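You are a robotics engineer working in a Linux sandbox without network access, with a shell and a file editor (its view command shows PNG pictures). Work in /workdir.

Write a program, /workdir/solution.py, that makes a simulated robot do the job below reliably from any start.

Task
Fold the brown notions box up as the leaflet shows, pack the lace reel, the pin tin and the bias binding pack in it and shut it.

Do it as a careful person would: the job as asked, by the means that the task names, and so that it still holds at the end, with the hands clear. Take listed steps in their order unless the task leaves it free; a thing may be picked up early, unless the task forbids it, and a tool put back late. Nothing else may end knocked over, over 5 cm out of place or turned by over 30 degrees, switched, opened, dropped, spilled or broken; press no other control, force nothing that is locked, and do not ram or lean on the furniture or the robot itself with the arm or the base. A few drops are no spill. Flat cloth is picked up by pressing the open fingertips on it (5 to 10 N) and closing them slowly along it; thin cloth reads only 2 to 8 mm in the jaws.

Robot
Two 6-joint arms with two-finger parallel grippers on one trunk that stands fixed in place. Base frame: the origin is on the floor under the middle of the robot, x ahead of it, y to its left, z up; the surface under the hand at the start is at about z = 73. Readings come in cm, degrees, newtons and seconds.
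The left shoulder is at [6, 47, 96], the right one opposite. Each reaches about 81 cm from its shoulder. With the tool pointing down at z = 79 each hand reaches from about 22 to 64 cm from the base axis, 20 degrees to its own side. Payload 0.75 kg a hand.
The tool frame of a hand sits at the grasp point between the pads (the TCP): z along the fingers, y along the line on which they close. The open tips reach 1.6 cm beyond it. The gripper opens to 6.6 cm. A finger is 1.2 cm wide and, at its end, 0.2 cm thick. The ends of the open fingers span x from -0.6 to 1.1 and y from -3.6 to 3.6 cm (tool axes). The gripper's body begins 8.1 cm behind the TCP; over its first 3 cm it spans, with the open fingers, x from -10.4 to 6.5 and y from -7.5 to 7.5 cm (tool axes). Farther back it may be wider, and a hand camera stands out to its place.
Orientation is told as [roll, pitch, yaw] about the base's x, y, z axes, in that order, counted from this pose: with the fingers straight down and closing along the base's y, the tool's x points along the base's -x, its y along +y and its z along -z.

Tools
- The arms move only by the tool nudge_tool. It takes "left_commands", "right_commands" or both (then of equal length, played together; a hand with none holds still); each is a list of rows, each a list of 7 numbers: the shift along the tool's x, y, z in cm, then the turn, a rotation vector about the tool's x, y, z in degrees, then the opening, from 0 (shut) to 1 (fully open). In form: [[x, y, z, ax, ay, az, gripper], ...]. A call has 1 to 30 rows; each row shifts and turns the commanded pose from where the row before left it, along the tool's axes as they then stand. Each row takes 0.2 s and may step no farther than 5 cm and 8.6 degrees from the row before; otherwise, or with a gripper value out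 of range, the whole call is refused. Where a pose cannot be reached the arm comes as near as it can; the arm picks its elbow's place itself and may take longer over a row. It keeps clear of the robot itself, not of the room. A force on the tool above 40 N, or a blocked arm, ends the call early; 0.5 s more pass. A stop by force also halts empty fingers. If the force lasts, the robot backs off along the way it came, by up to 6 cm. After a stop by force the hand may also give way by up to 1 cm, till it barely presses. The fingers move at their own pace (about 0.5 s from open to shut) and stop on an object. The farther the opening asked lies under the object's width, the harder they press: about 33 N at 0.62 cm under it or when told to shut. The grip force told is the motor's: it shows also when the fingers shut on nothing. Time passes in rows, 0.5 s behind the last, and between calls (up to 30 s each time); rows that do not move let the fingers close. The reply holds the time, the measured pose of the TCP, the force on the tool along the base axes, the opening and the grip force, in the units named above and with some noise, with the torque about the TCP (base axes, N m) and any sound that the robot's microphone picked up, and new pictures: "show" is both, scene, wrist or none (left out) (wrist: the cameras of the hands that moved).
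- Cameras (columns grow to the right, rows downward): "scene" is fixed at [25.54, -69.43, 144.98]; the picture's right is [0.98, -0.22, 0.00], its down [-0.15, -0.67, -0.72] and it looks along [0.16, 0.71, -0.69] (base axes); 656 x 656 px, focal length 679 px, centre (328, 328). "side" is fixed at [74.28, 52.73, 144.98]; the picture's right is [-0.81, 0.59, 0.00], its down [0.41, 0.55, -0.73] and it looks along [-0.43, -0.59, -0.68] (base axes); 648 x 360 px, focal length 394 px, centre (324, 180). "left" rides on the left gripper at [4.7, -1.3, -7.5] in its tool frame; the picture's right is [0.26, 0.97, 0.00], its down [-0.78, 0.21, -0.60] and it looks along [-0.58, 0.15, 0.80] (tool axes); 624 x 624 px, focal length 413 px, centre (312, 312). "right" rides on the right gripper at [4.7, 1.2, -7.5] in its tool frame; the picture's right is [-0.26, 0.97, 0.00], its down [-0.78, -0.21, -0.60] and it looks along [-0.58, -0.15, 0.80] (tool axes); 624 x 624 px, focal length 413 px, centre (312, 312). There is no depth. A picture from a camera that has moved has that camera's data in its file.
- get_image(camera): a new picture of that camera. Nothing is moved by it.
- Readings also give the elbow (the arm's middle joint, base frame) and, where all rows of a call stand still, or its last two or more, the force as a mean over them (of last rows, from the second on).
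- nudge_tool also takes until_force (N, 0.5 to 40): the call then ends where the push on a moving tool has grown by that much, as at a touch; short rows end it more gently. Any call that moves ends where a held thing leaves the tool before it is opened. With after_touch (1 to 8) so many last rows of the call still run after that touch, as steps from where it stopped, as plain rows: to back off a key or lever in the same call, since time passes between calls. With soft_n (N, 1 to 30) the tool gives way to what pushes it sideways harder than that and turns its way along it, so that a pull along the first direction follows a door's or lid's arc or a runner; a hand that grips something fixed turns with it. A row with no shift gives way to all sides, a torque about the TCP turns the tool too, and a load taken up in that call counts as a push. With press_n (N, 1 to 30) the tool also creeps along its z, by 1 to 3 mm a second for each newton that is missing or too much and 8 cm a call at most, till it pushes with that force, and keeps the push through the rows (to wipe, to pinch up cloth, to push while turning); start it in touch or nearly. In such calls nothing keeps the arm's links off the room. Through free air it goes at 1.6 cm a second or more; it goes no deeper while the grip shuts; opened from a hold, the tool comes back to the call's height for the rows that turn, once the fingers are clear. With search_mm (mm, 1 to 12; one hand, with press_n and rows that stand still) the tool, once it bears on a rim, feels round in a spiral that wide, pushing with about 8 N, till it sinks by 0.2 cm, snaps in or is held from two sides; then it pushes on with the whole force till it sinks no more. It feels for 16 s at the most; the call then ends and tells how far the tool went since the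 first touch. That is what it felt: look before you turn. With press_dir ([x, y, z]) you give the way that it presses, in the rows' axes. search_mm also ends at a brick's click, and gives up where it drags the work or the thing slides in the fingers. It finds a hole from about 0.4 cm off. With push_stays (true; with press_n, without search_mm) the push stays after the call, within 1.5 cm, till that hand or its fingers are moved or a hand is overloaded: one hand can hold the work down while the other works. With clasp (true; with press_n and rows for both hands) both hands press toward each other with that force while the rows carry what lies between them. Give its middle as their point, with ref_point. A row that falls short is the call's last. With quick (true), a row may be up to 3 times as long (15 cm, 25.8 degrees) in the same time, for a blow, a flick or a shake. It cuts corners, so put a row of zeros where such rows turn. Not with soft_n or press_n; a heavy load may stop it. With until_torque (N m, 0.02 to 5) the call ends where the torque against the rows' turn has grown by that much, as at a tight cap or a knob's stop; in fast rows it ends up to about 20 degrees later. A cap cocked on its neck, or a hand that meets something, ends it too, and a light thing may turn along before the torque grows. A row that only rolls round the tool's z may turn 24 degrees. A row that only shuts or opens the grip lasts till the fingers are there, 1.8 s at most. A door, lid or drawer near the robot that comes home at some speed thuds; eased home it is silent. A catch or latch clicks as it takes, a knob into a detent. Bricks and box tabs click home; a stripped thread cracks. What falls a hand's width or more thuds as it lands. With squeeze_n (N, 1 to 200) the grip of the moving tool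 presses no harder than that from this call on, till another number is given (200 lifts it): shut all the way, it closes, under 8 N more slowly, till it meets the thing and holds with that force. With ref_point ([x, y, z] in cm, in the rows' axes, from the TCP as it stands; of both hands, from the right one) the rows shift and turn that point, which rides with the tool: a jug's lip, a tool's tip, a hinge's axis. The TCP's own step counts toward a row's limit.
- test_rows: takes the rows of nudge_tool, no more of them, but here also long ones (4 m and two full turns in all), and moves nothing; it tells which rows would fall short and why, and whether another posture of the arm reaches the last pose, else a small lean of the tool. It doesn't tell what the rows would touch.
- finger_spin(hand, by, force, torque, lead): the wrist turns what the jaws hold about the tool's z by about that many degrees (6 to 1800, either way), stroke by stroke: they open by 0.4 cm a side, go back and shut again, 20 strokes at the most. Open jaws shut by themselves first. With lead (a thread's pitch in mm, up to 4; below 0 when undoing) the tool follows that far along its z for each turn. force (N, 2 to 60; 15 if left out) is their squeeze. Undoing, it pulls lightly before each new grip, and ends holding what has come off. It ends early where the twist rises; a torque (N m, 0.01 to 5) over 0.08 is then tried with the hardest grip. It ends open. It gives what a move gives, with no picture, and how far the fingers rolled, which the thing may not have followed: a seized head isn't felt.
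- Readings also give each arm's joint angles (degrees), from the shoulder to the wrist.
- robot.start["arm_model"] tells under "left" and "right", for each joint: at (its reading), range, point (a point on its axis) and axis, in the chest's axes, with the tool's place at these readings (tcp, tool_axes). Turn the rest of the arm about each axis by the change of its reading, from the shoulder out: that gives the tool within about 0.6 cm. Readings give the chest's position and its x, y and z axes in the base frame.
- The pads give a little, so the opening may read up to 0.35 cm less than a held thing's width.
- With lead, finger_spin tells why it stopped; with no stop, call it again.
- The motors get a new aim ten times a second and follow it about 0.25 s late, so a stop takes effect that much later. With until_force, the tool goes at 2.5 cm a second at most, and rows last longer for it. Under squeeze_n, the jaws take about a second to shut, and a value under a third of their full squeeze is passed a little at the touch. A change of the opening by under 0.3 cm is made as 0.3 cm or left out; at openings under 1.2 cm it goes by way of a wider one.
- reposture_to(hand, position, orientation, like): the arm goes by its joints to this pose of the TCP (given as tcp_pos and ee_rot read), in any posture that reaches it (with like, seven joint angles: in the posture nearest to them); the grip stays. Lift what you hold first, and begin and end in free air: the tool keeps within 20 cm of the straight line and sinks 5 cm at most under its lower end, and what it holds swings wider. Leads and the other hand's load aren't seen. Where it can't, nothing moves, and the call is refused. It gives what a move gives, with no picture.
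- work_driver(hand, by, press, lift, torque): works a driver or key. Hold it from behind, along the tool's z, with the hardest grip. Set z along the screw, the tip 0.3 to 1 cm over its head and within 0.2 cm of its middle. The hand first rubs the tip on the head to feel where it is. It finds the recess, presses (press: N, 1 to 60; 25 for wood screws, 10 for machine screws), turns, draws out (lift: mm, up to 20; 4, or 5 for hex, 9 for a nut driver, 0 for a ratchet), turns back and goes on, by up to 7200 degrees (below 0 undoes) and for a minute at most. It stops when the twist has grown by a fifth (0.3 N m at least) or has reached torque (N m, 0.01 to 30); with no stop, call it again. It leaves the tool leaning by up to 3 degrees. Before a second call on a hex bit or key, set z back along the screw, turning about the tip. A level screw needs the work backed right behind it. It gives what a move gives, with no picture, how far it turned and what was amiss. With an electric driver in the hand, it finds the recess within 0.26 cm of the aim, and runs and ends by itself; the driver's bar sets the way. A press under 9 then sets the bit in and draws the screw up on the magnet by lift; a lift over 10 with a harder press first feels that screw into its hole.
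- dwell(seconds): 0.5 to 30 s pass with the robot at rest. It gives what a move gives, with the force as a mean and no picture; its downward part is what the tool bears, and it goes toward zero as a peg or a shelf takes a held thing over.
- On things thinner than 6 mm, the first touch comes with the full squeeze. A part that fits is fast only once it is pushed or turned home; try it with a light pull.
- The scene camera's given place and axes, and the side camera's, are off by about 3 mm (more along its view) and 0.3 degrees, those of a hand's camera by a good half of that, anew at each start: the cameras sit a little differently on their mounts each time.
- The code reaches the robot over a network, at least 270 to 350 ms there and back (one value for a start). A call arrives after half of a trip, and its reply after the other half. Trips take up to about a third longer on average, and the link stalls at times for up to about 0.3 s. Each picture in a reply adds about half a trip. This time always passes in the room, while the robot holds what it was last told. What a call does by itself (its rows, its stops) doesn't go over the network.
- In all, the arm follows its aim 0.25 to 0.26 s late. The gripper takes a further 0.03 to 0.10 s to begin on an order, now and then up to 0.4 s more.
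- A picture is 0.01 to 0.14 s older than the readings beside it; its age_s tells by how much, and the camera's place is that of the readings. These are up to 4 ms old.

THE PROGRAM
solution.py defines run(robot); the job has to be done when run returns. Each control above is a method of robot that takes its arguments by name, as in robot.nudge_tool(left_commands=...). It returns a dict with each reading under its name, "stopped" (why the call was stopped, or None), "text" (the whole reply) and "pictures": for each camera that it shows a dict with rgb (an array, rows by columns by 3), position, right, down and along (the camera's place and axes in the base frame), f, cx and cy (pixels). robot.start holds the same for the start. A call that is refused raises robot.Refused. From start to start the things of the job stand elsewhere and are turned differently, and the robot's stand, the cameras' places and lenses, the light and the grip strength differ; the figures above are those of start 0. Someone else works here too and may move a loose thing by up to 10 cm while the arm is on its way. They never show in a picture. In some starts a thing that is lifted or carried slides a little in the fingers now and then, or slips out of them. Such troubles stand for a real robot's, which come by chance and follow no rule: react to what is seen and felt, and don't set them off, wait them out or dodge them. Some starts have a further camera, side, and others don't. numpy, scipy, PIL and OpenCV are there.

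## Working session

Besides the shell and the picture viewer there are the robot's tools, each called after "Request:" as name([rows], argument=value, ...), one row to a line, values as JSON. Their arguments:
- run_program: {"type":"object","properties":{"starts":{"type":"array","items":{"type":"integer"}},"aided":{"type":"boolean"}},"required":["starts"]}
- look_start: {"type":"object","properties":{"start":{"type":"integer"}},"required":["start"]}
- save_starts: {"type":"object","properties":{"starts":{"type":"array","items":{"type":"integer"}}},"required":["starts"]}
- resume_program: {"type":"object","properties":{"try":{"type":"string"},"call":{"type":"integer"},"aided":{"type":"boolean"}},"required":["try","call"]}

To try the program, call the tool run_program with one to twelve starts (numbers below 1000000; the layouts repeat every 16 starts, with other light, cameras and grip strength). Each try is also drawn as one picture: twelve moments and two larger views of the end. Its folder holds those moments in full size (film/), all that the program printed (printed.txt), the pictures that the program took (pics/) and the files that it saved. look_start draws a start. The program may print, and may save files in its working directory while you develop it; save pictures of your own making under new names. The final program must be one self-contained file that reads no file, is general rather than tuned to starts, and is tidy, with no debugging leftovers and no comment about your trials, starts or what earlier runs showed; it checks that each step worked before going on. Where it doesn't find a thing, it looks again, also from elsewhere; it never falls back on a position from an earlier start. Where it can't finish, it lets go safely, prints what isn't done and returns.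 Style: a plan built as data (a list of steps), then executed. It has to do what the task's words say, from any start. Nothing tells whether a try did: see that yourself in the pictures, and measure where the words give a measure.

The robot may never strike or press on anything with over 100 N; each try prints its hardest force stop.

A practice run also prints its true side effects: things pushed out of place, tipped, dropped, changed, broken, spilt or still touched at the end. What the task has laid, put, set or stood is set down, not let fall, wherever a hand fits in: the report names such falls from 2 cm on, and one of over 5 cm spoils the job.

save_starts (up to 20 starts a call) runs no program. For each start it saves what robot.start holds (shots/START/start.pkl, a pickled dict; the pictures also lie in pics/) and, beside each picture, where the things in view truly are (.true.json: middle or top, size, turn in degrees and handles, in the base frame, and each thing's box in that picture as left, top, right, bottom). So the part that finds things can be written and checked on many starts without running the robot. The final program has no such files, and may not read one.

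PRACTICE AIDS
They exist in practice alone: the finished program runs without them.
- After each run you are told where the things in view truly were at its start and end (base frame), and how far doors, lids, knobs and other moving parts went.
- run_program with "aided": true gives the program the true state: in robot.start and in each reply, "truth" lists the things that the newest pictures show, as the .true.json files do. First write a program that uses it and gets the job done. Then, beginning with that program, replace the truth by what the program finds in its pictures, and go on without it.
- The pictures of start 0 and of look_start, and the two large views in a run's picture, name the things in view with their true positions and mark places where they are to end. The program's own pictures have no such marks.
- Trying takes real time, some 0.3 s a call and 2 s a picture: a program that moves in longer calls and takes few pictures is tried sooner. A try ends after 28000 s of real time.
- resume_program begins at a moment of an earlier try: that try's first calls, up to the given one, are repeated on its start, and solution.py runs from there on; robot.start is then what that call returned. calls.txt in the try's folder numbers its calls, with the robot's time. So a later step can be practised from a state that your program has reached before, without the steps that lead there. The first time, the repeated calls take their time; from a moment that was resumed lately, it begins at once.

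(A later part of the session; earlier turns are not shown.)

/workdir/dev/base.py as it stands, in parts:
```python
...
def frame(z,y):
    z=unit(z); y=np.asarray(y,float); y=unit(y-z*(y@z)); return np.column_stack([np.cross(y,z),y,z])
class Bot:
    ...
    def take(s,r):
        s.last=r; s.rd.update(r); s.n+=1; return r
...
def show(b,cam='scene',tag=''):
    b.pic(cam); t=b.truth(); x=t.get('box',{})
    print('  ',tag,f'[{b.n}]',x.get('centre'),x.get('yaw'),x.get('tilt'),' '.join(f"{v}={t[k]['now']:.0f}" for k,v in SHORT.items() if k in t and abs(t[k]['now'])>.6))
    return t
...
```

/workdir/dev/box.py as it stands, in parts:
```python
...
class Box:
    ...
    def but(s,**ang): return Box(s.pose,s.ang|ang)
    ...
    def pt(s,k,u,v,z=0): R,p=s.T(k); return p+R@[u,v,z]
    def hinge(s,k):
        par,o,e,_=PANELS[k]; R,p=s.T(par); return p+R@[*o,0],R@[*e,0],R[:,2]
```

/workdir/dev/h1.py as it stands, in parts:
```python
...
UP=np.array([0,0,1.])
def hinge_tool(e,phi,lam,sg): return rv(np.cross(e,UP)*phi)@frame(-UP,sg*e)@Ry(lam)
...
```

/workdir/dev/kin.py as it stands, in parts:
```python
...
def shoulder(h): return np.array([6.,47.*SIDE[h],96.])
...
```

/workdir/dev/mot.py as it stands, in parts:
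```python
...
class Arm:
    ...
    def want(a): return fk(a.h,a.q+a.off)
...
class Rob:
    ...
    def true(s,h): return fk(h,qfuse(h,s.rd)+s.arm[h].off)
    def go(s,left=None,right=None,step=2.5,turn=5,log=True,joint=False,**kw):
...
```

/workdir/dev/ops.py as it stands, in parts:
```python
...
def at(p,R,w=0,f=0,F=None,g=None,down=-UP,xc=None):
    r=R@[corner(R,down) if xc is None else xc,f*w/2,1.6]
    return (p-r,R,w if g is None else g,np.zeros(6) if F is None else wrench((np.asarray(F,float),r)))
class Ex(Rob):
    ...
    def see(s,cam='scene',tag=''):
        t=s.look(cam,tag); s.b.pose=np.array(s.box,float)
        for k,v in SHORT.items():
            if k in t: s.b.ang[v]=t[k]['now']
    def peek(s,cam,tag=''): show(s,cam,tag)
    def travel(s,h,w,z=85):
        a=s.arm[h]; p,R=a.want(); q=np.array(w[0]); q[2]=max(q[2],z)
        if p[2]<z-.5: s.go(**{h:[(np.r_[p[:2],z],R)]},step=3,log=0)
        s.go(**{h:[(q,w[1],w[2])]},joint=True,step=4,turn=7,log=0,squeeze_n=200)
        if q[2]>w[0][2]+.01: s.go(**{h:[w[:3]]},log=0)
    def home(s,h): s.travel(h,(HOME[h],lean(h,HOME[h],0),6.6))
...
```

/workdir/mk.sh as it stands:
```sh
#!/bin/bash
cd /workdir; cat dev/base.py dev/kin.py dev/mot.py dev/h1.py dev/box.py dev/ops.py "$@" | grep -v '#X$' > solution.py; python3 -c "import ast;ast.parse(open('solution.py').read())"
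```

Request:
resume_program(try="048_start9", call=137, aided=true)

```text
start 9: the program ran to its end; ended at 320 s after 44 calls; force stops 0; side effects: notions box lid is still touched; picture: runs/049_start9/film.png
truly, at the start (base frame, cm): brown notions box middle [44.6, -11.6, 73.1], turned 3.0 degrees; lace reel middle [44.2, 34.4, 73.9], turned -4.0 degrees; brown notions box inside top [44.6, -11.4, 73.3], turned 3.0 degrees; pin tin middle [34.6, -34.6, 73.9], turned 95.0 degrees; bias binding pack middle [32.8, 25.2, 73.8], turned -43.0 degrees; brown notions box left front ear middle [34.0, -21.6, 73.1], turned to -0.0 degrees (shut 90.0, open 0.0); brown notions box left side middle [33.5, -12.1, 73.1], turned to 0.0 degrees (shut 90.0, open 0.0); brown notions box front wall middle [45.0, -20.9, 73.1], turned to -0.0 degrees (shut 90.0, open 0.0); brown notions box wall top middle [45.1, -23.6, 73.1], turned to -0.0 degrees (shut 90.0, open 0.0); brown notions box inner wall middle [45.3, -26.3, 73.1], turned to 0.0 degrees (shut 90.0, open 0.0); brown notions box lid flap middle [43.4, 14.9, 73.1], turned to 0.0 degrees (shut 90.0, open 0.0); brown notions box left back ear middle [33.1, -2.8, 73.1], turned to 0.0 degrees (shut 90.0, open 0.0); brown notions box back wall middle [44.2, -2.3, 73.1], turned to -0.0 degrees (shut 90.0, open 0.0); brown notions box left lid wing middle [33.8, 6.4, 73.1], turned to 0.0 degrees (shut 90.0, open 0.0); brown notions box lid middle [43.8, 6.5, 73.1], turned to -0.0 degrees (shut 90.0, open 0.0); brown notions box right front ear middle [56.1, -20.6, 73.1], turned to -0.0 degrees (shut 90.0, open 0.0)
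truly, at the end (base frame, cm): brown notions box middle [38.9, -18.3, 73.2], turned -1.0 degrees; lace reel middle [44.2, 34.4, 73.9], turned -4.0 degrees; brown notions box inside top [38.9, -18.1, 73.3], turned -1.0 degrees; pin tin middle [55.9, -42.2, 73.9], turned 95.0 degrees; bias binding pack middle [32.8, 25.2, 73.8], turned -43.0 degrees; brown notions box lid middle [39.2, -0.1, 73.1], turned to 0.0 degrees (shut 90.0, open 0.0); brown notions box lid flap middle [39.3, 8.2, 73.1], turned to 0.1 degrees (shut 90.0, open 0.0); brown notions box inner wall middle [38.8, -28.2, 79.0], turned to 69.9 degrees (shut 90.0, open 0.0); brown notions box wall top middle [38.8, -29.0, 76.6], turned to 1.3 degrees (shut 90.0, open 0.0); brown notions box front wall middle [38.8, -27.0, 74.8], turned to 42.7 degrees (shut 90.0, open 0.0); brown notions box right lid wing middle [49.2, 0.0, 73.2], turned to 0.1 degrees (shut 90.0, open 0.0); brown notions box left lid wing middle [29.2, 0.3, 73.2], turned to 0.1 degrees (shut 90.0, open 0.0); brown notions box left front ear middle [32.6, -25.2, 76.0], turned to 80.8 degrees (shut 90.0, open 0.0); brown notions box right front ear middle [45.1, -25.4, 76.0], turned to 80.4 degrees (shut 90.0, open 0.0); brown notions box back wall middle [39.1, -8.9, 73.2], turned to -0.0 degrees (shut 90.0, open 0.0); brown notions box left side middle [29.9, -18.2, 75.5], turned to 79.9 degrees (shut 90.0, open 0.0)
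truly, parts that move: brown notions box left front ear turns from 90 (shut) to 0 (open) degrees: -0 at the start, -18.6 to 152.2 on the way, 80.8 at the end; brown notions box left side turns from 90 (shut) to 0 (open) degrees: 0 at the start, 0 to 145.9 on the way, 79.9 at the end; brown notions box front wall turns from 90 (shut) to 0 (open) degrees: -0 at the start, -0.1 to 86.3 on the way, 42.7 at the end; brown notions box wall top turns from 90 (shut) to 0 (open) degrees: -0 at the start, -0 to 13.3 on the way, 1.3 at the end; brown notions box inner wall turns from 90 (shut) to 0 (open) degrees: 0 at the start, 0 to 132.1 on the way, 69.9 at the end; brown notions box lid flap turns from 90 (shut) to 0 (open) degrees: 0 at the start, 0 to 0.1 on the way, 0.1 at the end; brown notions box left back ear turns from 90 (shut) to 0 (open) degrees: 0 at the start, -18.8 to 0 on the way, -7 at the end; brown notions box back wall turns from 90 (shut) to 0 (open) degrees: -0 at the start, -0.8 to 4.2 on the way, -0 at the end
  lean IW right 0 -1
   inner [[-1.48, -0.01], [5.05, 0.09]] [-1.1, -0.2, 9.8] 6.53 0.1
   touch [[-1.47, 0.16], [5.06, -0.31]] [3.3, 0.9, 5.6] 6.55 0.1
   slid [[-1.12, 0.14], [5.05, -0.31]] [-3.9, -3.9, 8.3] 6.19 1.3
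   level [[-1.13, -0.02], [5.07, -0.31]] [-5.6, -4.9, 12.6] 6.21 1.4
   squeezed [[-1.04, -0.03], [4.59, -0.31]] [-10.0, -13.4, 23.0] 5.64 0.4
   roll [[-1.01, -0.01], [4.29, 1.5]] [-12.8, -14.8, 27.6] 5.51 11.2
    [12] [38.7, -18.3, 73.2] -1.0 0 LF=81 RF=80 RB=-7 WT=11 IW=11
   roll [[-0.78, 0.07], [3.4, 3.08]] [-9.7, -14.8, 25.2] 5.15 8.5
    [14] [38.7, -18.3, 73.2] -1.0 0 LF=81 RF=80 RB=-7 WT=13 IW=32
   pinched [17] [38.7, -18.3, 73.2] -1.0 0 LF=81 RF=80 RB=-7 WT=1 IW=12
   squeezed [[-1.42, -0.05], [4.45, -0.16]] [-8.0, -10.7, 17.0] 5.88 10.8
   roll [[-1.15, 0.02], [3.97, 1.9]] [-13.1, -13.7, 28.7] 5.43 6.9
    [25] [38.7, -18.3, 73.2] -1.0 0 LF=81 RF=80 RB=-7 WT=8 IW=31
   roll [[-0.93, 0.1], [2.64, 3.42]] [-9.3, -12.9, 21.8] 4.84 7.4
    [27] [38.7, -18.3, 73.2] -1.0 0 LS=82 LF=81 RF=80 WT=6 IW=60
   pinched [30] [38.8, -18.3, 73.2] -1.0 0 LF=81 RF=80 RB=-7 WT=1 IW=30
#33 t=303 r e=[-0.03 -0.3   0.04] er=[-0.1  0.2 -0.3] F=[-8. -4.  4.] w=0.18 g=30.1
   grab2 [34] [38.8, -18.3, 73.2] -1.0 0 LF=81 RF=80 RB=-7 FW=3 WT=11 IW=76
#35 t=307 r e=[ 0.03 -0.6   0.03] er=[-0.1  0.3 -0.7] F=[ -8. -10.   6.] w=0.18 g=29.8
   over [36] [38.8, -18.3, 73.2] -1.0 0 LS=82 LF=81 RF=80 FW=1 WT=11 IW=132
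  lam2 0
#37 t=311 r e=[ 0.24 -1.89 -0.09] er=[-1.5  1.1 -1. ] F=[-10. -16.   4.] w=0.21 g=29.9
   carry [38] [39.0, -18.2, 73.9] -1.0 6 LS=82 LF=81 RF=80 FW=34 WT=5 IW=79 BW=4 LID=1
#39 t=313 r e=[ 0.22 -0.6   0.02] er=[-0.1  0.4 -0.6] F=[ -9. -12.   3.] w=0.18 g=29.6
   carry [40] [39.0, -18.3, 73.2] -1.0 0 LS=80 RS=80 LF=89 RF=89 FW=86 WT=1 IW=53
   done [43] [38.9, -18.3, 73.2] -1.0 0 LS=80 LF=81 RF=80 FW=43 WT=1 IW=70
    [44] [38.9, -18.3, 73.2] -1.0 0 LS=80 LF=81 RF=80 FW=43 WT=1 IW=70
```

```bash
cd /workdir && tail -2 runs/049_start9/calls.txt && cat > dev/e22.py <<'E'
def tuck(s,h):
    O,e,n=s.b.hinge('FW'); sg=1 if (frame(-UP,-e)[:,0]@(shoulder(h)-O))>0 else -1; HT=3.5
    def T(f,tilt,w=6.6,out=0,back=0,g=None,hT=HT,F=0,D=0):
        R=hinge_tool(-e,-tilt,0,sg); p=s.b.but(FW=f).pt('FW',0,-6.9-hT,-.15-out)
        return at(p-back*R[:,2],R,w,-sg,g=g,xc=0,F=F*e+D*UP)
    def P(f,rel,wt=3,r=3.3,g=None,F=5,D=0):
        b=s.b.but(FW=f,WT=wt,IW=rel-wt); d=b.pt('IW',0,-12.41-r,-.15)-b.pt('FW',0,-6.9-HT,-.15)
        tilt=min(0,-np.degrees(np.arctan2(d[2],-d@e))); R=hinge_tool(-e,-tilt,0,sg)
        return T(f,tilt,d@R[:,1]*sg,g=g,F=F,D=D)
    f=s.b.ang['FW']; G=lambda *W,**kw:s.go(**{h:list(W)},**kw)
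    s.travel(h,T(f,-25,out=1.2,back=7,hT=4.4),z=86); G(T(f,-25,out=1.2,hT=4.4),T(60,-25,hT=4,F=2),T(75,-28,F=4),T(89,-32,F=6),step=1); s.peek(h)
    G(T(89,-47,F=6)); s.peek(h)
    G(T(89,-47,5.6,F=6),P(89,72),step=.7,squeeze_n=200); s.peek(h)
    for rel,wt,D in((90,8,4),(110,12,5),(130,15,4),(145,25,3),(160,45,2)):
        G(P(89,rel,wt,F=4,D=D),step=.4,turn=3); s.peek(h,str(rel))
    G(*[P(90,180,90,r=2,g=0,F=4)]*5,step=.7); s.peek(h,'t5')
    p,R=s.arm[h].want(); G(*[(p,R,3)]*3,(p+5*UP,R,3),log=0); s.see(h,'done')
def run(robot):
    b=Ex(robot,9,[38.9,-18.3,-1],dict(LS=80,RS=80,LF=80,RF=80,FW=43,IW=70),['right'])
    tuck(b,'right'); b.home('right'); b.see()
E
./mk.sh dev/e22.py
```

```text
180 319.2 s get_image
181 319.7 s get_image
```

Request:
resume_program(try="049_start9", call=181, aided=true)

```text
start 9: the program ran to its end; ended at 353 s after 27 calls; force stops 0; side effects: notions box lid is still touched; picture: runs/050_start9/film.png
truly, at the start (base frame, cm): brown notions box middle [44.6, -11.6, 73.1], turned 3.0 degrees; lace reel middle [44.2, 34.4, 73.9], turned -4.0 degrees; brown notions box inside top [44.6, -11.4, 73.3], turned 3.0 degrees; pin tin middle [34.6, -34.6, 73.9], turned 95.0 degrees; bias binding pack middle [32.8, 25.2, 73.8], turned -43.0 degrees; brown notions box left front ear middle [34.0, -21.6, 73.1], turned to -0.0 degrees (shut 90.0, open 0.0); brown notions box left side middle [33.5, -12.1, 73.1], turned to 0.0 degrees (shut 90.0, open 0.0); brown notions box front wall middle [45.0, -20.9, 73.1], turned to -0.0 degrees (shut 90.0, open 0.0); brown notions box wall top middle [45.1, -23.6, 73.1], turned to -0.0 degrees (shut 90.0, open 0.0); brown notions box inner wall middle [45.3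, -26.3, 73.1], turned to 0.0 degrees (shut 90.0, open 0.0); brown notions box lid flap middle [43.4, 14.9, 73.1], turned to 0.0 degrees (shut 90.0, open 0.0); brown notions box left back ear middle [33.1, -2.8, 73.1], turned to 0.0 degrees (shut 90.0, open 0.0); brown notions box back wall middle [44.2, -2.3, 73.1], turned to -0.0 degrees (shut 90.0, open 0.0); brown notions box left lid wing middle [33.8, 6.4, 73.1], turned to 0.0 degrees (shut 90.0, open 0.0); brown notions box lid middle [43.8, 6.5, 73.1], turned to -0.0 degrees (shut 90.0, open 0.0); brown notions box right front ear middle [56.1, -20.6, 73.1], turned to -0.0 degrees (shut 90.0, open 0.0)
truly, at the end (base frame, cm): brown notions box middle [39.0, -18.3, 73.2], turned -1.0 degrees; lace reel middle [44.2, 34.4, 73.9], turned -4.0 degrees; brown notions box inside top [39.0, -18.1, 73.3], turned -1.0 degrees; pin tin middle [55.9, -42.2, 73.9], turned 95.0 degrees; bias binding pack middle [32.8, 25.2, 73.8], turned -43.0 degrees; brown notions box lid middle [39.2, -0.1, 73.1], turned to 0.0 degrees (shut 90.0, open 0.0); brown notions box lid flap middle [39.3, 8.2, 73.2], turned to 0.1 degrees (shut 90.0, open 0.0); brown notions box right lid wing middle [49.2, 0.1, 73.2], turned to 0.1 degrees (shut 90.0, open 0.0); brown notions box left lid wing middle [29.2, 0.3, 73.2], turned to 0.1 degrees (shut 90.0, open 0.0); brown notions box back wall middle [39.1, -8.9, 73.2], turned to -0.0 degrees (shut 90.0, open 0.0); brown notions box right back ear middle [48.3, -9.1, 75.5], turned to -6.8 degrees (shut 90.0, open 0.0); brown notions box left back ear middle [29.8, -8.9, 75.5], turned to -7.6 degrees (shut 90.0, open 0.0); brown notions box inner wall middle [38.9, -27.3, 79.4], turned to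 69.9 degrees (shut 90.0, open 0.0); brown notions box wall top middle [38.9, -28.4, 77.2], turned to 1.5 degrees (shut 90.0, open 0.0); brown notions box left front ear middle [32.8, -25.2, 75.9], turned to 81.1 degrees (shut 90.0, open 0.0); brown notions box right side middle [47.9, -18.3, 75.6], turned to 83.1 degrees (shut 90.0, open 0.0)
truly, parts that move: brown notions box left front ear turns from 90 (shut) to 0 (open) degrees: -0 at the start, -0 to 94.6 on the way, 81.1 at the end; brown notions box left side turns from 90 (shut) to 0 (open) degrees: 0 at the start, 0 to 84.8 on the way, 82.2 at the end; brown notions box front wall turns from 90 (shut) to 0 (open) degrees: -0 at the start, -0.1 to 91.3 on the way, 51 at the end; brown notions box wall top turns from 90 (shut) to 0 (open) degrees: -0 at the start, -0 to 13.3 on the way, 1.5 at the end; brown notions box inner wall turns from 90 (shut) to 0 (open) degrees: 0 at the start, 0 to 132.1 on the way, 69.9 at the end; brown notions box lid flap turns from 90 (shut) to 0 (open) degrees: 0 at the start, 0 to 0.1 on the way, 0.1 at the end; brown notions box left back ear turns from 90 (shut) to 0 (open) degrees: 0 at the start, -7.6 to 0 on the way, -7.6 at the end; brown notions box back wall turns from 90 (shut) to 0 (open) degrees: -0 at the start, -0 to 4.2 on the way, -0 at the end
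#5 t=329 r e=[-0.09  0.22 -0.02] er=[-0.1 -0.3  0.7] F=[ 0. -4.  5.] w=6.6 g=0.4
    [6] [38.9, -18.3, 73.2] -1.0 1 LS=78 RS=78 LF=91 RF=91 FW=91 WT=1 IW=70
#7 t=331 r e=[-0.06  0.25 -0.08] er=[-0.3 -0.2  0.5] F=[ 2. -4.  4.] w=6.6 g=0.2
    [8] [38.9, -18.3, 73.2] -1.0 0 LS=78 LF=95 RF=95 FW=91 WT=1 IW=70
#9 t=333 r e=[-0.17  0.29  0.05] er=[0.  0.2 0.3] F=[-1. -4. -0.] w=4.58 g=0.7
    [10] [39.0, -18.3, 73.3] -1.0 1 LS=78 LF=93 RF=94 FW=91 WT=1 IW=71 BW=1
#11 t=335 r e=[-0.29  0.19 -0.11] er=[-0.   0.2  0.1] F=[ 1. -2. -3.] w=4.19 g=0.8
   90 [12] [39.0, -18.3, 73.1] -1.0 0 LS=78 LF=92 RF=92 FW=91 WT=3 IW=86
#13 t=338 r e=[-0.21  0.12  0.42] er=[ 0.5 -0.   0.6] F=[-10. -11.  20.] w=3.56 g=0.0
   110 [14] [39.0, -18.3, 73.1] -1.0 0 LS=80 RS=80 LF=92 RF=93 FW=91 WT=7 IW=94
#15 t=340 r e=[-0.18  0.2   0.45] er=[0.4 0.3 0.2] F=[-10.  -9.  17.] w=3.09 g=3.4
   130 [16] [39.0, -18.3, 73.1] -1.0 0 LS=82 RS=82 LF=91 RF=91 FW=91 WT=12 IW=107
#17 t=342 r e=[-0.15  0.35  0.32] er=[0.3 0.2 0.3] F=[-9. -8. 14.] w=2.91 g=14.1
   145 [18] [39.0, -18.3, 73.1] -1.0 0 LS=83 RS=83 LF=91 RF=91 FW=91 WT=10 IW=112
#19 t=344 r e=[-0.16  0.4   0.32] er=[ 0.1 -0.3  0.2] F=[ 4. -1.  7.] w=2.42 g=26.1
   160 [20] [39.0, -18.3, 73.1] -1.0 0 LS=84 RS=84 LF=90 RF=90 FW=90 WT=10 IW=119
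#21 t=346 r e=[-0.16  0.54  0.32] er=[ 0.4 -0.4  0.3] F=[ 4.  2. -0.] w=1.95 g=24.8
   t5 [22] [39.0, -18.3, 73.1] -1.0 0 LS=85 RS=85 LF=90 RF=90 FW=90 WT=13 IW=123
   done [24] [39.0, -18.3, 73.2] -1.0 0 LS=82 LF=81 RF=82 FW=51 WT=2 IW=70
    [27] [39.0, -18.3, 73.2] -1.0 0 RS=83 LF=81 LB=-8 RB=-7 WT=2 IW=70
```

```bash
cd /workdir
python3 - <<'E'
s=open('dev/e22.py').read()
s=s.replace("r=3.3,g=None","r=3.9,g=None").replace("return T(f,tilt,d@R[:,1]*sg,g=g,F=F,D=D)","return T(f,tilt,d@R[:,1]*sg,g=g,F=F,D=D,hT=HT+min(0,d[2]))")
s=s.replace("G(T(89,-47,5.6,F=6),P(89,72)","G(T(89,-45,5.8,F=6),P(89,72)").replace("T(89,-47,F=6)","T(89,-45,F=6)")
s=s.replace("((90,8,4),(110,12,5),(130,15,4),(145,25,3),(160,45,2))","((90,8,4),(105,12,8),(120,15,10),(135,20,10),(150,35,8),(165,60,6))").replace("r=2,g=0,F=4","r=3.7,g=0,F=4,D=4")
open('dev/e22.py','w').write(s)
E
./mk.sh dev/e22.py
```

```text
(no output)
```

Request:
resume_program(try="049_start9", call=181, aided=true)

```text
start 9: the program ran to its end; ended at 357 s after 29 calls; force stops 0; side effects: none; picture: runs/051_start9/film.png
truly, at the start (base frame, cm): brown notions box middle [44.6, -11.6, 73.1], turned 3.0 degrees; lace reel middle [44.2, 34.4, 73.9], turned -4.0 degrees; brown notions box inside top [44.6, -11.4, 73.3], turned 3.0 degrees; pin tin middle [34.6, -34.6, 73.9], turned 95.0 degrees; bias binding pack middle [32.8, 25.2, 73.8], turned -43.0 degrees; brown notions box left front ear middle [34.0, -21.6, 73.1], turned to -0.0 degrees (shut 90.0, open 0.0); brown notions box left side middle [33.5, -12.1, 73.1], turned to 0.0 degrees (shut 90.0, open 0.0); brown notions box front wall middle [45.0, -20.9, 73.1], turned to -0.0 degrees (shut 90.0, open 0.0); brown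 notions box wall top middle [45.1, -23.6, 73.1], turned to -0.0 degrees (shut 90.0, open 0.0); brown notions box inner wall middle [45.3, -26.3, 73.1], turned to 0.0 degrees (shut 90.0, open 0.0); brown notions box lid flap middle [43.4, 14.9, 73.1], turned to 0.0 degrees (shut 90.0, open 0.0); brown notions box left back ear middle [33.1, -2.8, 73.1], turned to 0.0 degrees (shut 90.0, open 0.0); brown notions box back wall middle [44.2, -2.3, 73.1], turned to -0.0 degrees (shut 90.0, open 0.0); brown notions box left lid wing middle [33.8, 6.4, 73.1], turned to 0.0 degrees (shut 90.0, open 0.0); brown notions box lid middle [43.8, 6.5, 73.1], turned to -0.0 degrees (shut 90.0, open 0.0); brown notions box right front ear middle [56.1, -20.6, 73.1], turned to -0.0 degrees (shut 90.0, open 0.0)
truly, at the end (base frame, cm): brown notions box middle [39.4, -17.7, 73.2], turned 0.0 degrees; lace reel middle [44.2, 34.4, 73.9], turned -4.0 degrees; brown notions box inside top [39.4, -17.5, 73.3], turned 0.0 degrees; pin tin middle [55.9, -42.2, 73.9], turned 95.0 degrees; bias binding pack middle [32.8, 25.2, 73.8], turned -43.0 degrees; brown notions box lid middle [39.5, 0.5, 73.2], turned to -0.1 degrees (shut 90.0, open 0.0); brown notions box lid flap middle [39.5, 8.8, 73.2], turned to 1.2 degrees (shut 90.0, open 0.0); brown notions box left lid wing middle [29.5, 0.8, 73.2], turned to 0.1 degrees (shut 90.0, open 0.0); brown notions box right lid wing middle [49.5, 0.7, 73.2], turned to 0.1 degrees (shut 90.0, open 0.0); brown notions box back wall middle [39.5, -8.3, 73.2], turned to 0.0 degrees (shut 90.0, open 0.0); brown notions box left back ear middle [30.1, -8.4, 75.5], turned to -7.5 degrees (shut 90.0, open 0.0); brown notions box right back ear middle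 [48.7, -8.4, 75.5], turned to -6.8 degrees (shut 90.0, open 0.0); brown notions box left side middle [30.5, -17.6, 75.5], turned to 82.3 degrees (shut 90.0, open 0.0); brown notions box inner wall middle [39.4, -25.7, 78.8], turned to 70.5 degrees (shut 90.0, open 0.0); brown notions box right side middle [48.4, -17.7, 75.6], turned to 83.1 degrees (shut 90.0, open 0.0); brown notions box wall top middle [39.4, -27.6, 77.3], turned to 27.2 degrees (shut 90.0, open 0.0)
truly, parts that move: brown notions box left front ear turns from 90 (shut) to 0 (open) degrees: -0 at the start, -0 to 94.4 on the way, 81.3 at the end; brown notions box left side turns from 90 (shut) to 0 (open) degrees: 0 at the start, 0 to 87.6 on the way, 82.3 at the end; brown notions box front wall turns from 90 (shut) to 0 (open) degrees: -0 at the start, -0 to 91.4 on the way, 51.5 at the end; brown notions box wall top turns from 90 (shut) to 0 (open) degrees: -0 at the start, -0 to 57.4 on the way, 27.2 at the end; brown notions box inner wall turns from 90 (shut) to 0 (open) degrees: 0 at the start, 0 to 122.9 on the way, 70.5 at the end; brown notions box lid flap turns from 90 (shut) to 0 (open) degrees: 0 at the start, 0 to 1.3 on the way, 1.2 at the end; brown notions box left back ear turns from 90 (shut) to 0 (open) degrees: 0 at the start, -7.5 to 0 on the way, -7.5 at the end; brown notions box back wall turns from 90 (shut) to 0 (open) degrees: -0 at the start, -0 to 3.1 on the way, 0 at the end
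#5 t=329 r e=[-0.09  0.22 -0.02] er=[-0.1 -0.3  0.7] F=[ 0. -4.  5.] w=6.6 g=0.4
    [6] [38.9, -18.3, 73.2] -1.0 1 LS=78 RS=78 LF=91 RF=91 FW=91 WT=1 IW=70
#7 t=331 r e=[-0.09  0.25 -0.05] er=[-0.3 -0.4  0.6] F=[ 2. -4.  4.] w=6.6 g=0.2
    [8] [38.9, -18.3, 73.2] -1.0 0 LS=78 RS=78 LF=94 RF=94 FW=91 WT=1 IW=70
#9 t=333 r e=[-0.13  0.24  0.03] er=[0.2 0.2 0.1] F=[ 1. -4. -6.] w=5.15 g=1.1
    [10] [38.9, -18.3, 73.3] -1.0 1 LS=78 LF=93 RF=93 FW=91 WT=1 IW=70 BW=1
#11 t=335 r e=[-0.23  0.15 -0.12] er=[ 0.2  0.3 -0.1] F=[ 2. -2. -4.] w=4.68 g=0.8
   90 [12] [38.9, -18.3, 73.1] -1.0 0 LS=78 RS=78 LF=94 RF=94 FW=91 WT=3 IW=86
#13 t=338 r e=[-0.2   0.07  0.33] er=[0.2 0.1 0.4] F=[-10. -10.  22.] w=4.24 g=0.0
   105 [14] [38.9, -18.3, 73.1] -1.0 0 LS=80 RS=80 LF=94 RF=94 FW=91 WT=7 IW=91
#15 t=340 r e=[-0.2   0.1  -0.18] er=[0.1 0.1 0.2] F=[-5. -6. 11.] w=3.77 g=0.8
   120 [16] [38.9, -18.3, 73.1] -1.0 0 LS=82 RS=82 LF=91 RF=91 FW=91 WT=12 IW=108
#17 t=342 r e=[-0.19  0.18  0.12] er=[0.  0.4 0.5] F=[-5. -6. 20.] w=3.43 g=9.9
   135 [18] [39.0, -18.3, 73.1] -1.0 0 LS=84 RS=84 LF=91 RF=91 FW=91 WT=16 IW=114
#19 t=345 r e=[-0.15  0.14  0.25] er=[ 0.  -0.1  0.5] F=[-6. -8. 21.] w=2.81 g=8.1
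   150 [20] [39.0, -18.3, 73.1] -1.0 0 LS=85 RS=85 LF=91 RF=91 FW=90 WT=28 IW=117
   TXT ['stopped in row 2 (right hand): the held thing left the tool; the commanded pose is now the measured one']
#21 t=348 r e=[0. 0. 0.] er=[0. 0. 0.] F=[0. 0. 2.] w=1.92 g=5.2
   165 [22] [39.0, -18.3, 73.1] -1.0 0 LS=87 RS=87 LF=90 RF=90 FW=90 WT=40 IW=123
#23 t=350 r e=[-0.    0.08  0.17] er=[ 0.  -0.1  0.3] F=[-0. -4.  5.] w=0.81 g=28.1
   t5 [24] [39.1, -18.2, 73.2] -1.0 0 LS=88 RS=88 LF=90 RF=90 FW=91 WT=57 IW=122
   done [26] [39.4, -17.7, 73.2] 0.0 0 LS=82 LF=82 RF=82 FW=52 WT=27 IW=71 FL=1
    [29] [39.4, -17.7, 73.2] 0.0 0 LS=82 RS=83 LB=-8 RB=-7 WT=27 IW=70 FL=1
```

```bash
cd /workdir
sed -n 203,207p runs/051_start9/calls.txt; cat > dev/e23.py <<'E'
def run(robot):
    h='right'; s=Rob(robot,9,np.array([39.1,-18.2,-1])); p,R=s.true(h); print(p,R,s.rd[h+'_ft_force'])
    def N(rows,**kw):
        r=s.take(robot.nudge_tool(right_commands=[[float(x) for x in r] for r in rows],**kw)); print(s.true(h)[0],s.rd[h+'_ft_force'],s.rd[h+'_width'],s.rd[h+'_gripper_force'],[l for l in r['text'].split('\n') if not l.startswith(('stops so','left_','right_','time_s','chest','left joints','right joints'))]); show(s,h)
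    N([[0]*7]*10,press_n=15,push_stays=True)
    N([[0]*7]*10,press_n=24,push_stays=True)
    N([[0]*7]*8,press_n=15,push_stays=True,squeeze_n=12)
    N([[0]*7]*8,squeeze_n=200)
    N([[0,0,0,0,0,0,.4]]*5)
E
./mk.sh dev/e23.py
```

```text
203 347.8 s get_image
204 350.0 s nudge_tool
205 350.4 s get_image
206 352.6 s nudge_tool
207 352.9 s get_image
```

Request:
resume_program(try="051_start9", call=205, aided=true)

```text
start 9: the program ran to its end; ended at 366 s after 10 calls; force stops 0; side effects: notions box front is still touched; notions box inner is still touched; notions box lid is still touched; picture: runs/052_start9/film.png
truly, at the start (base frame, cm): brown notions box middle [44.6, -11.6, 73.1], turned 3.0 degrees; lace reel middle [44.2, 34.4, 73.9], turned -4.0 degrees; brown notions box inside top [44.6, -11.4, 73.3], turned 3.0 degrees; pin tin middle [34.6, -34.6, 73.9], turned 95.0 degrees; bias binding pack middle [32.8, 25.2, 73.8], turned -43.0 degrees; brown notions box left front ear middle [34.0, -21.6, 73.1], turned to -0.0 degrees (shut 90.0, open 0.0); brown notions box left side middle [33.5, -12.1, 73.1], turned to 0.0 degrees (shut 90.0, open 0.0); brown notions box front wall middle [45.0, -20.9, 73.1], turned to -0.0 degrees (shut 90.0, open 0.0); brown notions box wall top middle [45.1, -23.6, 73.1], turned to -0.0 degrees (shut 90.0, open 0.0); brown notions box inner wall middle [45.3, -26.3, 73.1], turned to 0.0 degrees (shut 90.0, open 0.0); brown notions box lid flap middle [43.4, 14.9, 73.1], turned to 0.0 degrees (shut 90.0, open 0.0); brown notions box left back ear middle [33.1, -2.8, 73.1], turned to 0.0 degrees (shut 90.0, open 0.0); brown notions box back wall middle [44.2, -2.3, 73.1], turned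 to -0.0 degrees (shut 90.0, open 0.0); brown notions box left lid wing middle [33.8, 6.4, 73.1], turned to 0.0 degrees (shut 90.0, open 0.0); brown notions box lid middle [43.8, 6.5, 73.1], turned to -0.0 degrees (shut 90.0, open 0.0); brown notions box right front ear middle [56.1, -20.6, 73.1], turned to -0.0 degrees (shut 90.0, open 0.0)
truly, at the end (base frame, cm): brown notions box middle [39.3, -17.8, 73.2], turned 0.0 degrees; lace reel middle [44.2, 34.4, 73.9], turned -4.0 degrees; brown notions box inside top [39.3, -17.6, 73.3], turned 0.0 degrees; pin tin middle [55.9, -42.2, 73.9], turned 95.0 degrees; bias binding pack middle [32.8, 25.2, 73.8], turned -43.0 degrees; brown notions box front wall middle [39.2, -24.7, 75.6], turned to 89.5 degrees (shut 90.0, open 0.0); brown notions box inner wall middle [39.2, -23.6, 76.1], turned to 113.9 degrees (shut 90.0, open 0.0); brown notions box wall top middle [39.2, -24.5, 78.2], turned to 52.3 degrees (shut 90.0, open 0.0); brown notions box lid middle [39.3, 0.3, 73.1], turned to 0.1 degrees (shut 90.0, open 0.0); brown notions box left front ear middle [33.4, -24.4, 75.7], turned to 89.6 degrees (shut 90.0, open 0.0); brown notions box right front ear middle [45.1, -24.4, 75.7], turned to 89.6 degrees (shut 90.0, open 0.0); brown notions box lid flap middle [39.4, 8.7, 73.2], turned to 0.1 degrees (shut 90.0, open 0.0); brown notions box left lid wing middle [29.3, 0.7, 73.2], turned to 0.1 degrees (shut 90.0, open 0.0); brown notions box right lid wing middle [49.3, 0.6, 73.2], turned to 0.1 degrees (shut 90.0, open 0.0); brown notions box left side middle [30.5, -17.8, 75.6], turned to 87.8 degrees (shut 90.0, open 0.0); brown notions box right side middle [48.0, -17.8, 75.6], turned to 87.8 degrees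 (shut 90.0, open 0.0)
truly, parts that move: brown notions box left front ear turns from 90 (shut) to 0 (open) degrees: -0 at the start, -0 to 94.4 on the way, 89.6 at the end; brown notions box left side turns from 90 (shut) to 0 (open) degrees: 0 at the start, 0 to 88 on the way, 87.8 at the end; brown notions box front wall turns from 90 (shut) to 0 (open) degrees: -0 at the start, -0 to 91.4 on the way, 89.5 at the end; brown notions box wall top turns from 90 (shut) to 0 (open) degrees: -0 at the start, -0 to 60.6 on the way, 52.3 at the end; brown notions box inner wall turns from 90 (shut) to 0 (open) degrees: 0 at the start, 0 to 122.9 on the way, 113.9 at the end; brown notions box lid flap turns from 90 (shut) to 0 (open) degrees: 0 at the start, 0 to 0.1 on the way, 0.1 at the end; brown notions box left back ear turns from 90 (shut) to 0 (open) degrees: 0 at the start, 0 to 0 on the way, 0 at the end; brown notions box back wall turns from 90 (shut) to 0 (open) degrees: -0 at the start, -0 to 0.9 on the way, 0.9 at the end
[ 38.78 -24.78  76.02] [[-1.    0.01  0.  ]
 [ 0.01  1.   -0.  ]
 [-0.   -0.   -1.  ]] [0.0, -3.7, 4.9]
[ 38.93 -24.55  76.  ] [-6.4, -6.4, 18.5] 0.81 27.5 []
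    [2] [39.2, -17.9, 73.2] 0.0 0 LS=88 RS=88 LF=90 RF=90 FW=90 WT=59 IW=120
[ 39.   -24.5   75.99] [-9.7, -9.8, 27.3] 0.81 27.6 []
    [4] [39.2, -17.8, 73.2] 0.0 0 LS=88 RS=88 LF=90 RF=90 FW=90 WT=60 IW=119
[ 39.07 -24.44  75.65] [-2.5, -4.9, 16.4] 0.86 10.9 []
    [6] [39.3, -17.8, 73.2] 0.0 0 LS=88 RS=88 LF=90 RF=90 FW=90 WT=60 IW=119
[ 39.09 -24.42  75.56] [-1.0, -3.7, 18.1] 0.83 30.3 []
    [8] [39.3, -17.8, 73.2] 0.0 0 LS=88 RS=88 LF=90 RF=90 FW=90 WT=61 IW=119
[ 39.05 -24.33  75.57] [0.4, 0.4, 1.0] 2.63 0.2 []
    [10] [39.3, -17.8, 73.2] 0.0 0 LS=88 RS=88 LF=90 RF=90 FW=90 WT=52 IW=114
```

```bash
cd /workdir; ls dev; wc -l dev/*.py
```

```text
an1.py
an2.py
an3.py
an4.py
base.py
box.py
e1.py
e10.py
e11.py
e12.py
e13.py
e14.py
e15.py
e16.py
e17.py
e18.py
e19.py
e2.py
e20.py
e21.py
e22.py
e23.py
e3.py
e4.py
e5.py
e6.py
e7.py
e8.py
e9.py
fit0.py
fitlib.py
h1.py
kin.py
mot.py
ops.py
   30 dev/an1.py
   25 dev/an2.py
   61 dev/an3.py
   11 dev/an4.py
   63 dev/base.py
   15 dev/box.py
   29 dev/e1.py
   23 dev/e10.py
   33 dev/e11.py
   19 dev/e12.py
    7 dev/e13.py
    3 dev/e14.py
   20 dev/e15.py
   21 dev/e16.py
   12 dev/e17.py
   13 dev/e18.py
   22 dev/e19.py
   27 dev/e2.py
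    3 dev/e20.py
    3 dev/e21.py
   20 dev/e22.py
    9 dev/e23.py
   18 dev/e3.py
   24 dev/e4.py
   10 dev/e5.py
   18 dev/e6.py
   27 dev/e7.py
   14 dev/e8.py
   17 dev/e9.py
   52 dev/fit0.py
   38 dev/fitlib.py
    8 dev/h1.py
   35 dev/kin.py
   73 dev/mot.py
  176 dev/ops.py
  979 total
```

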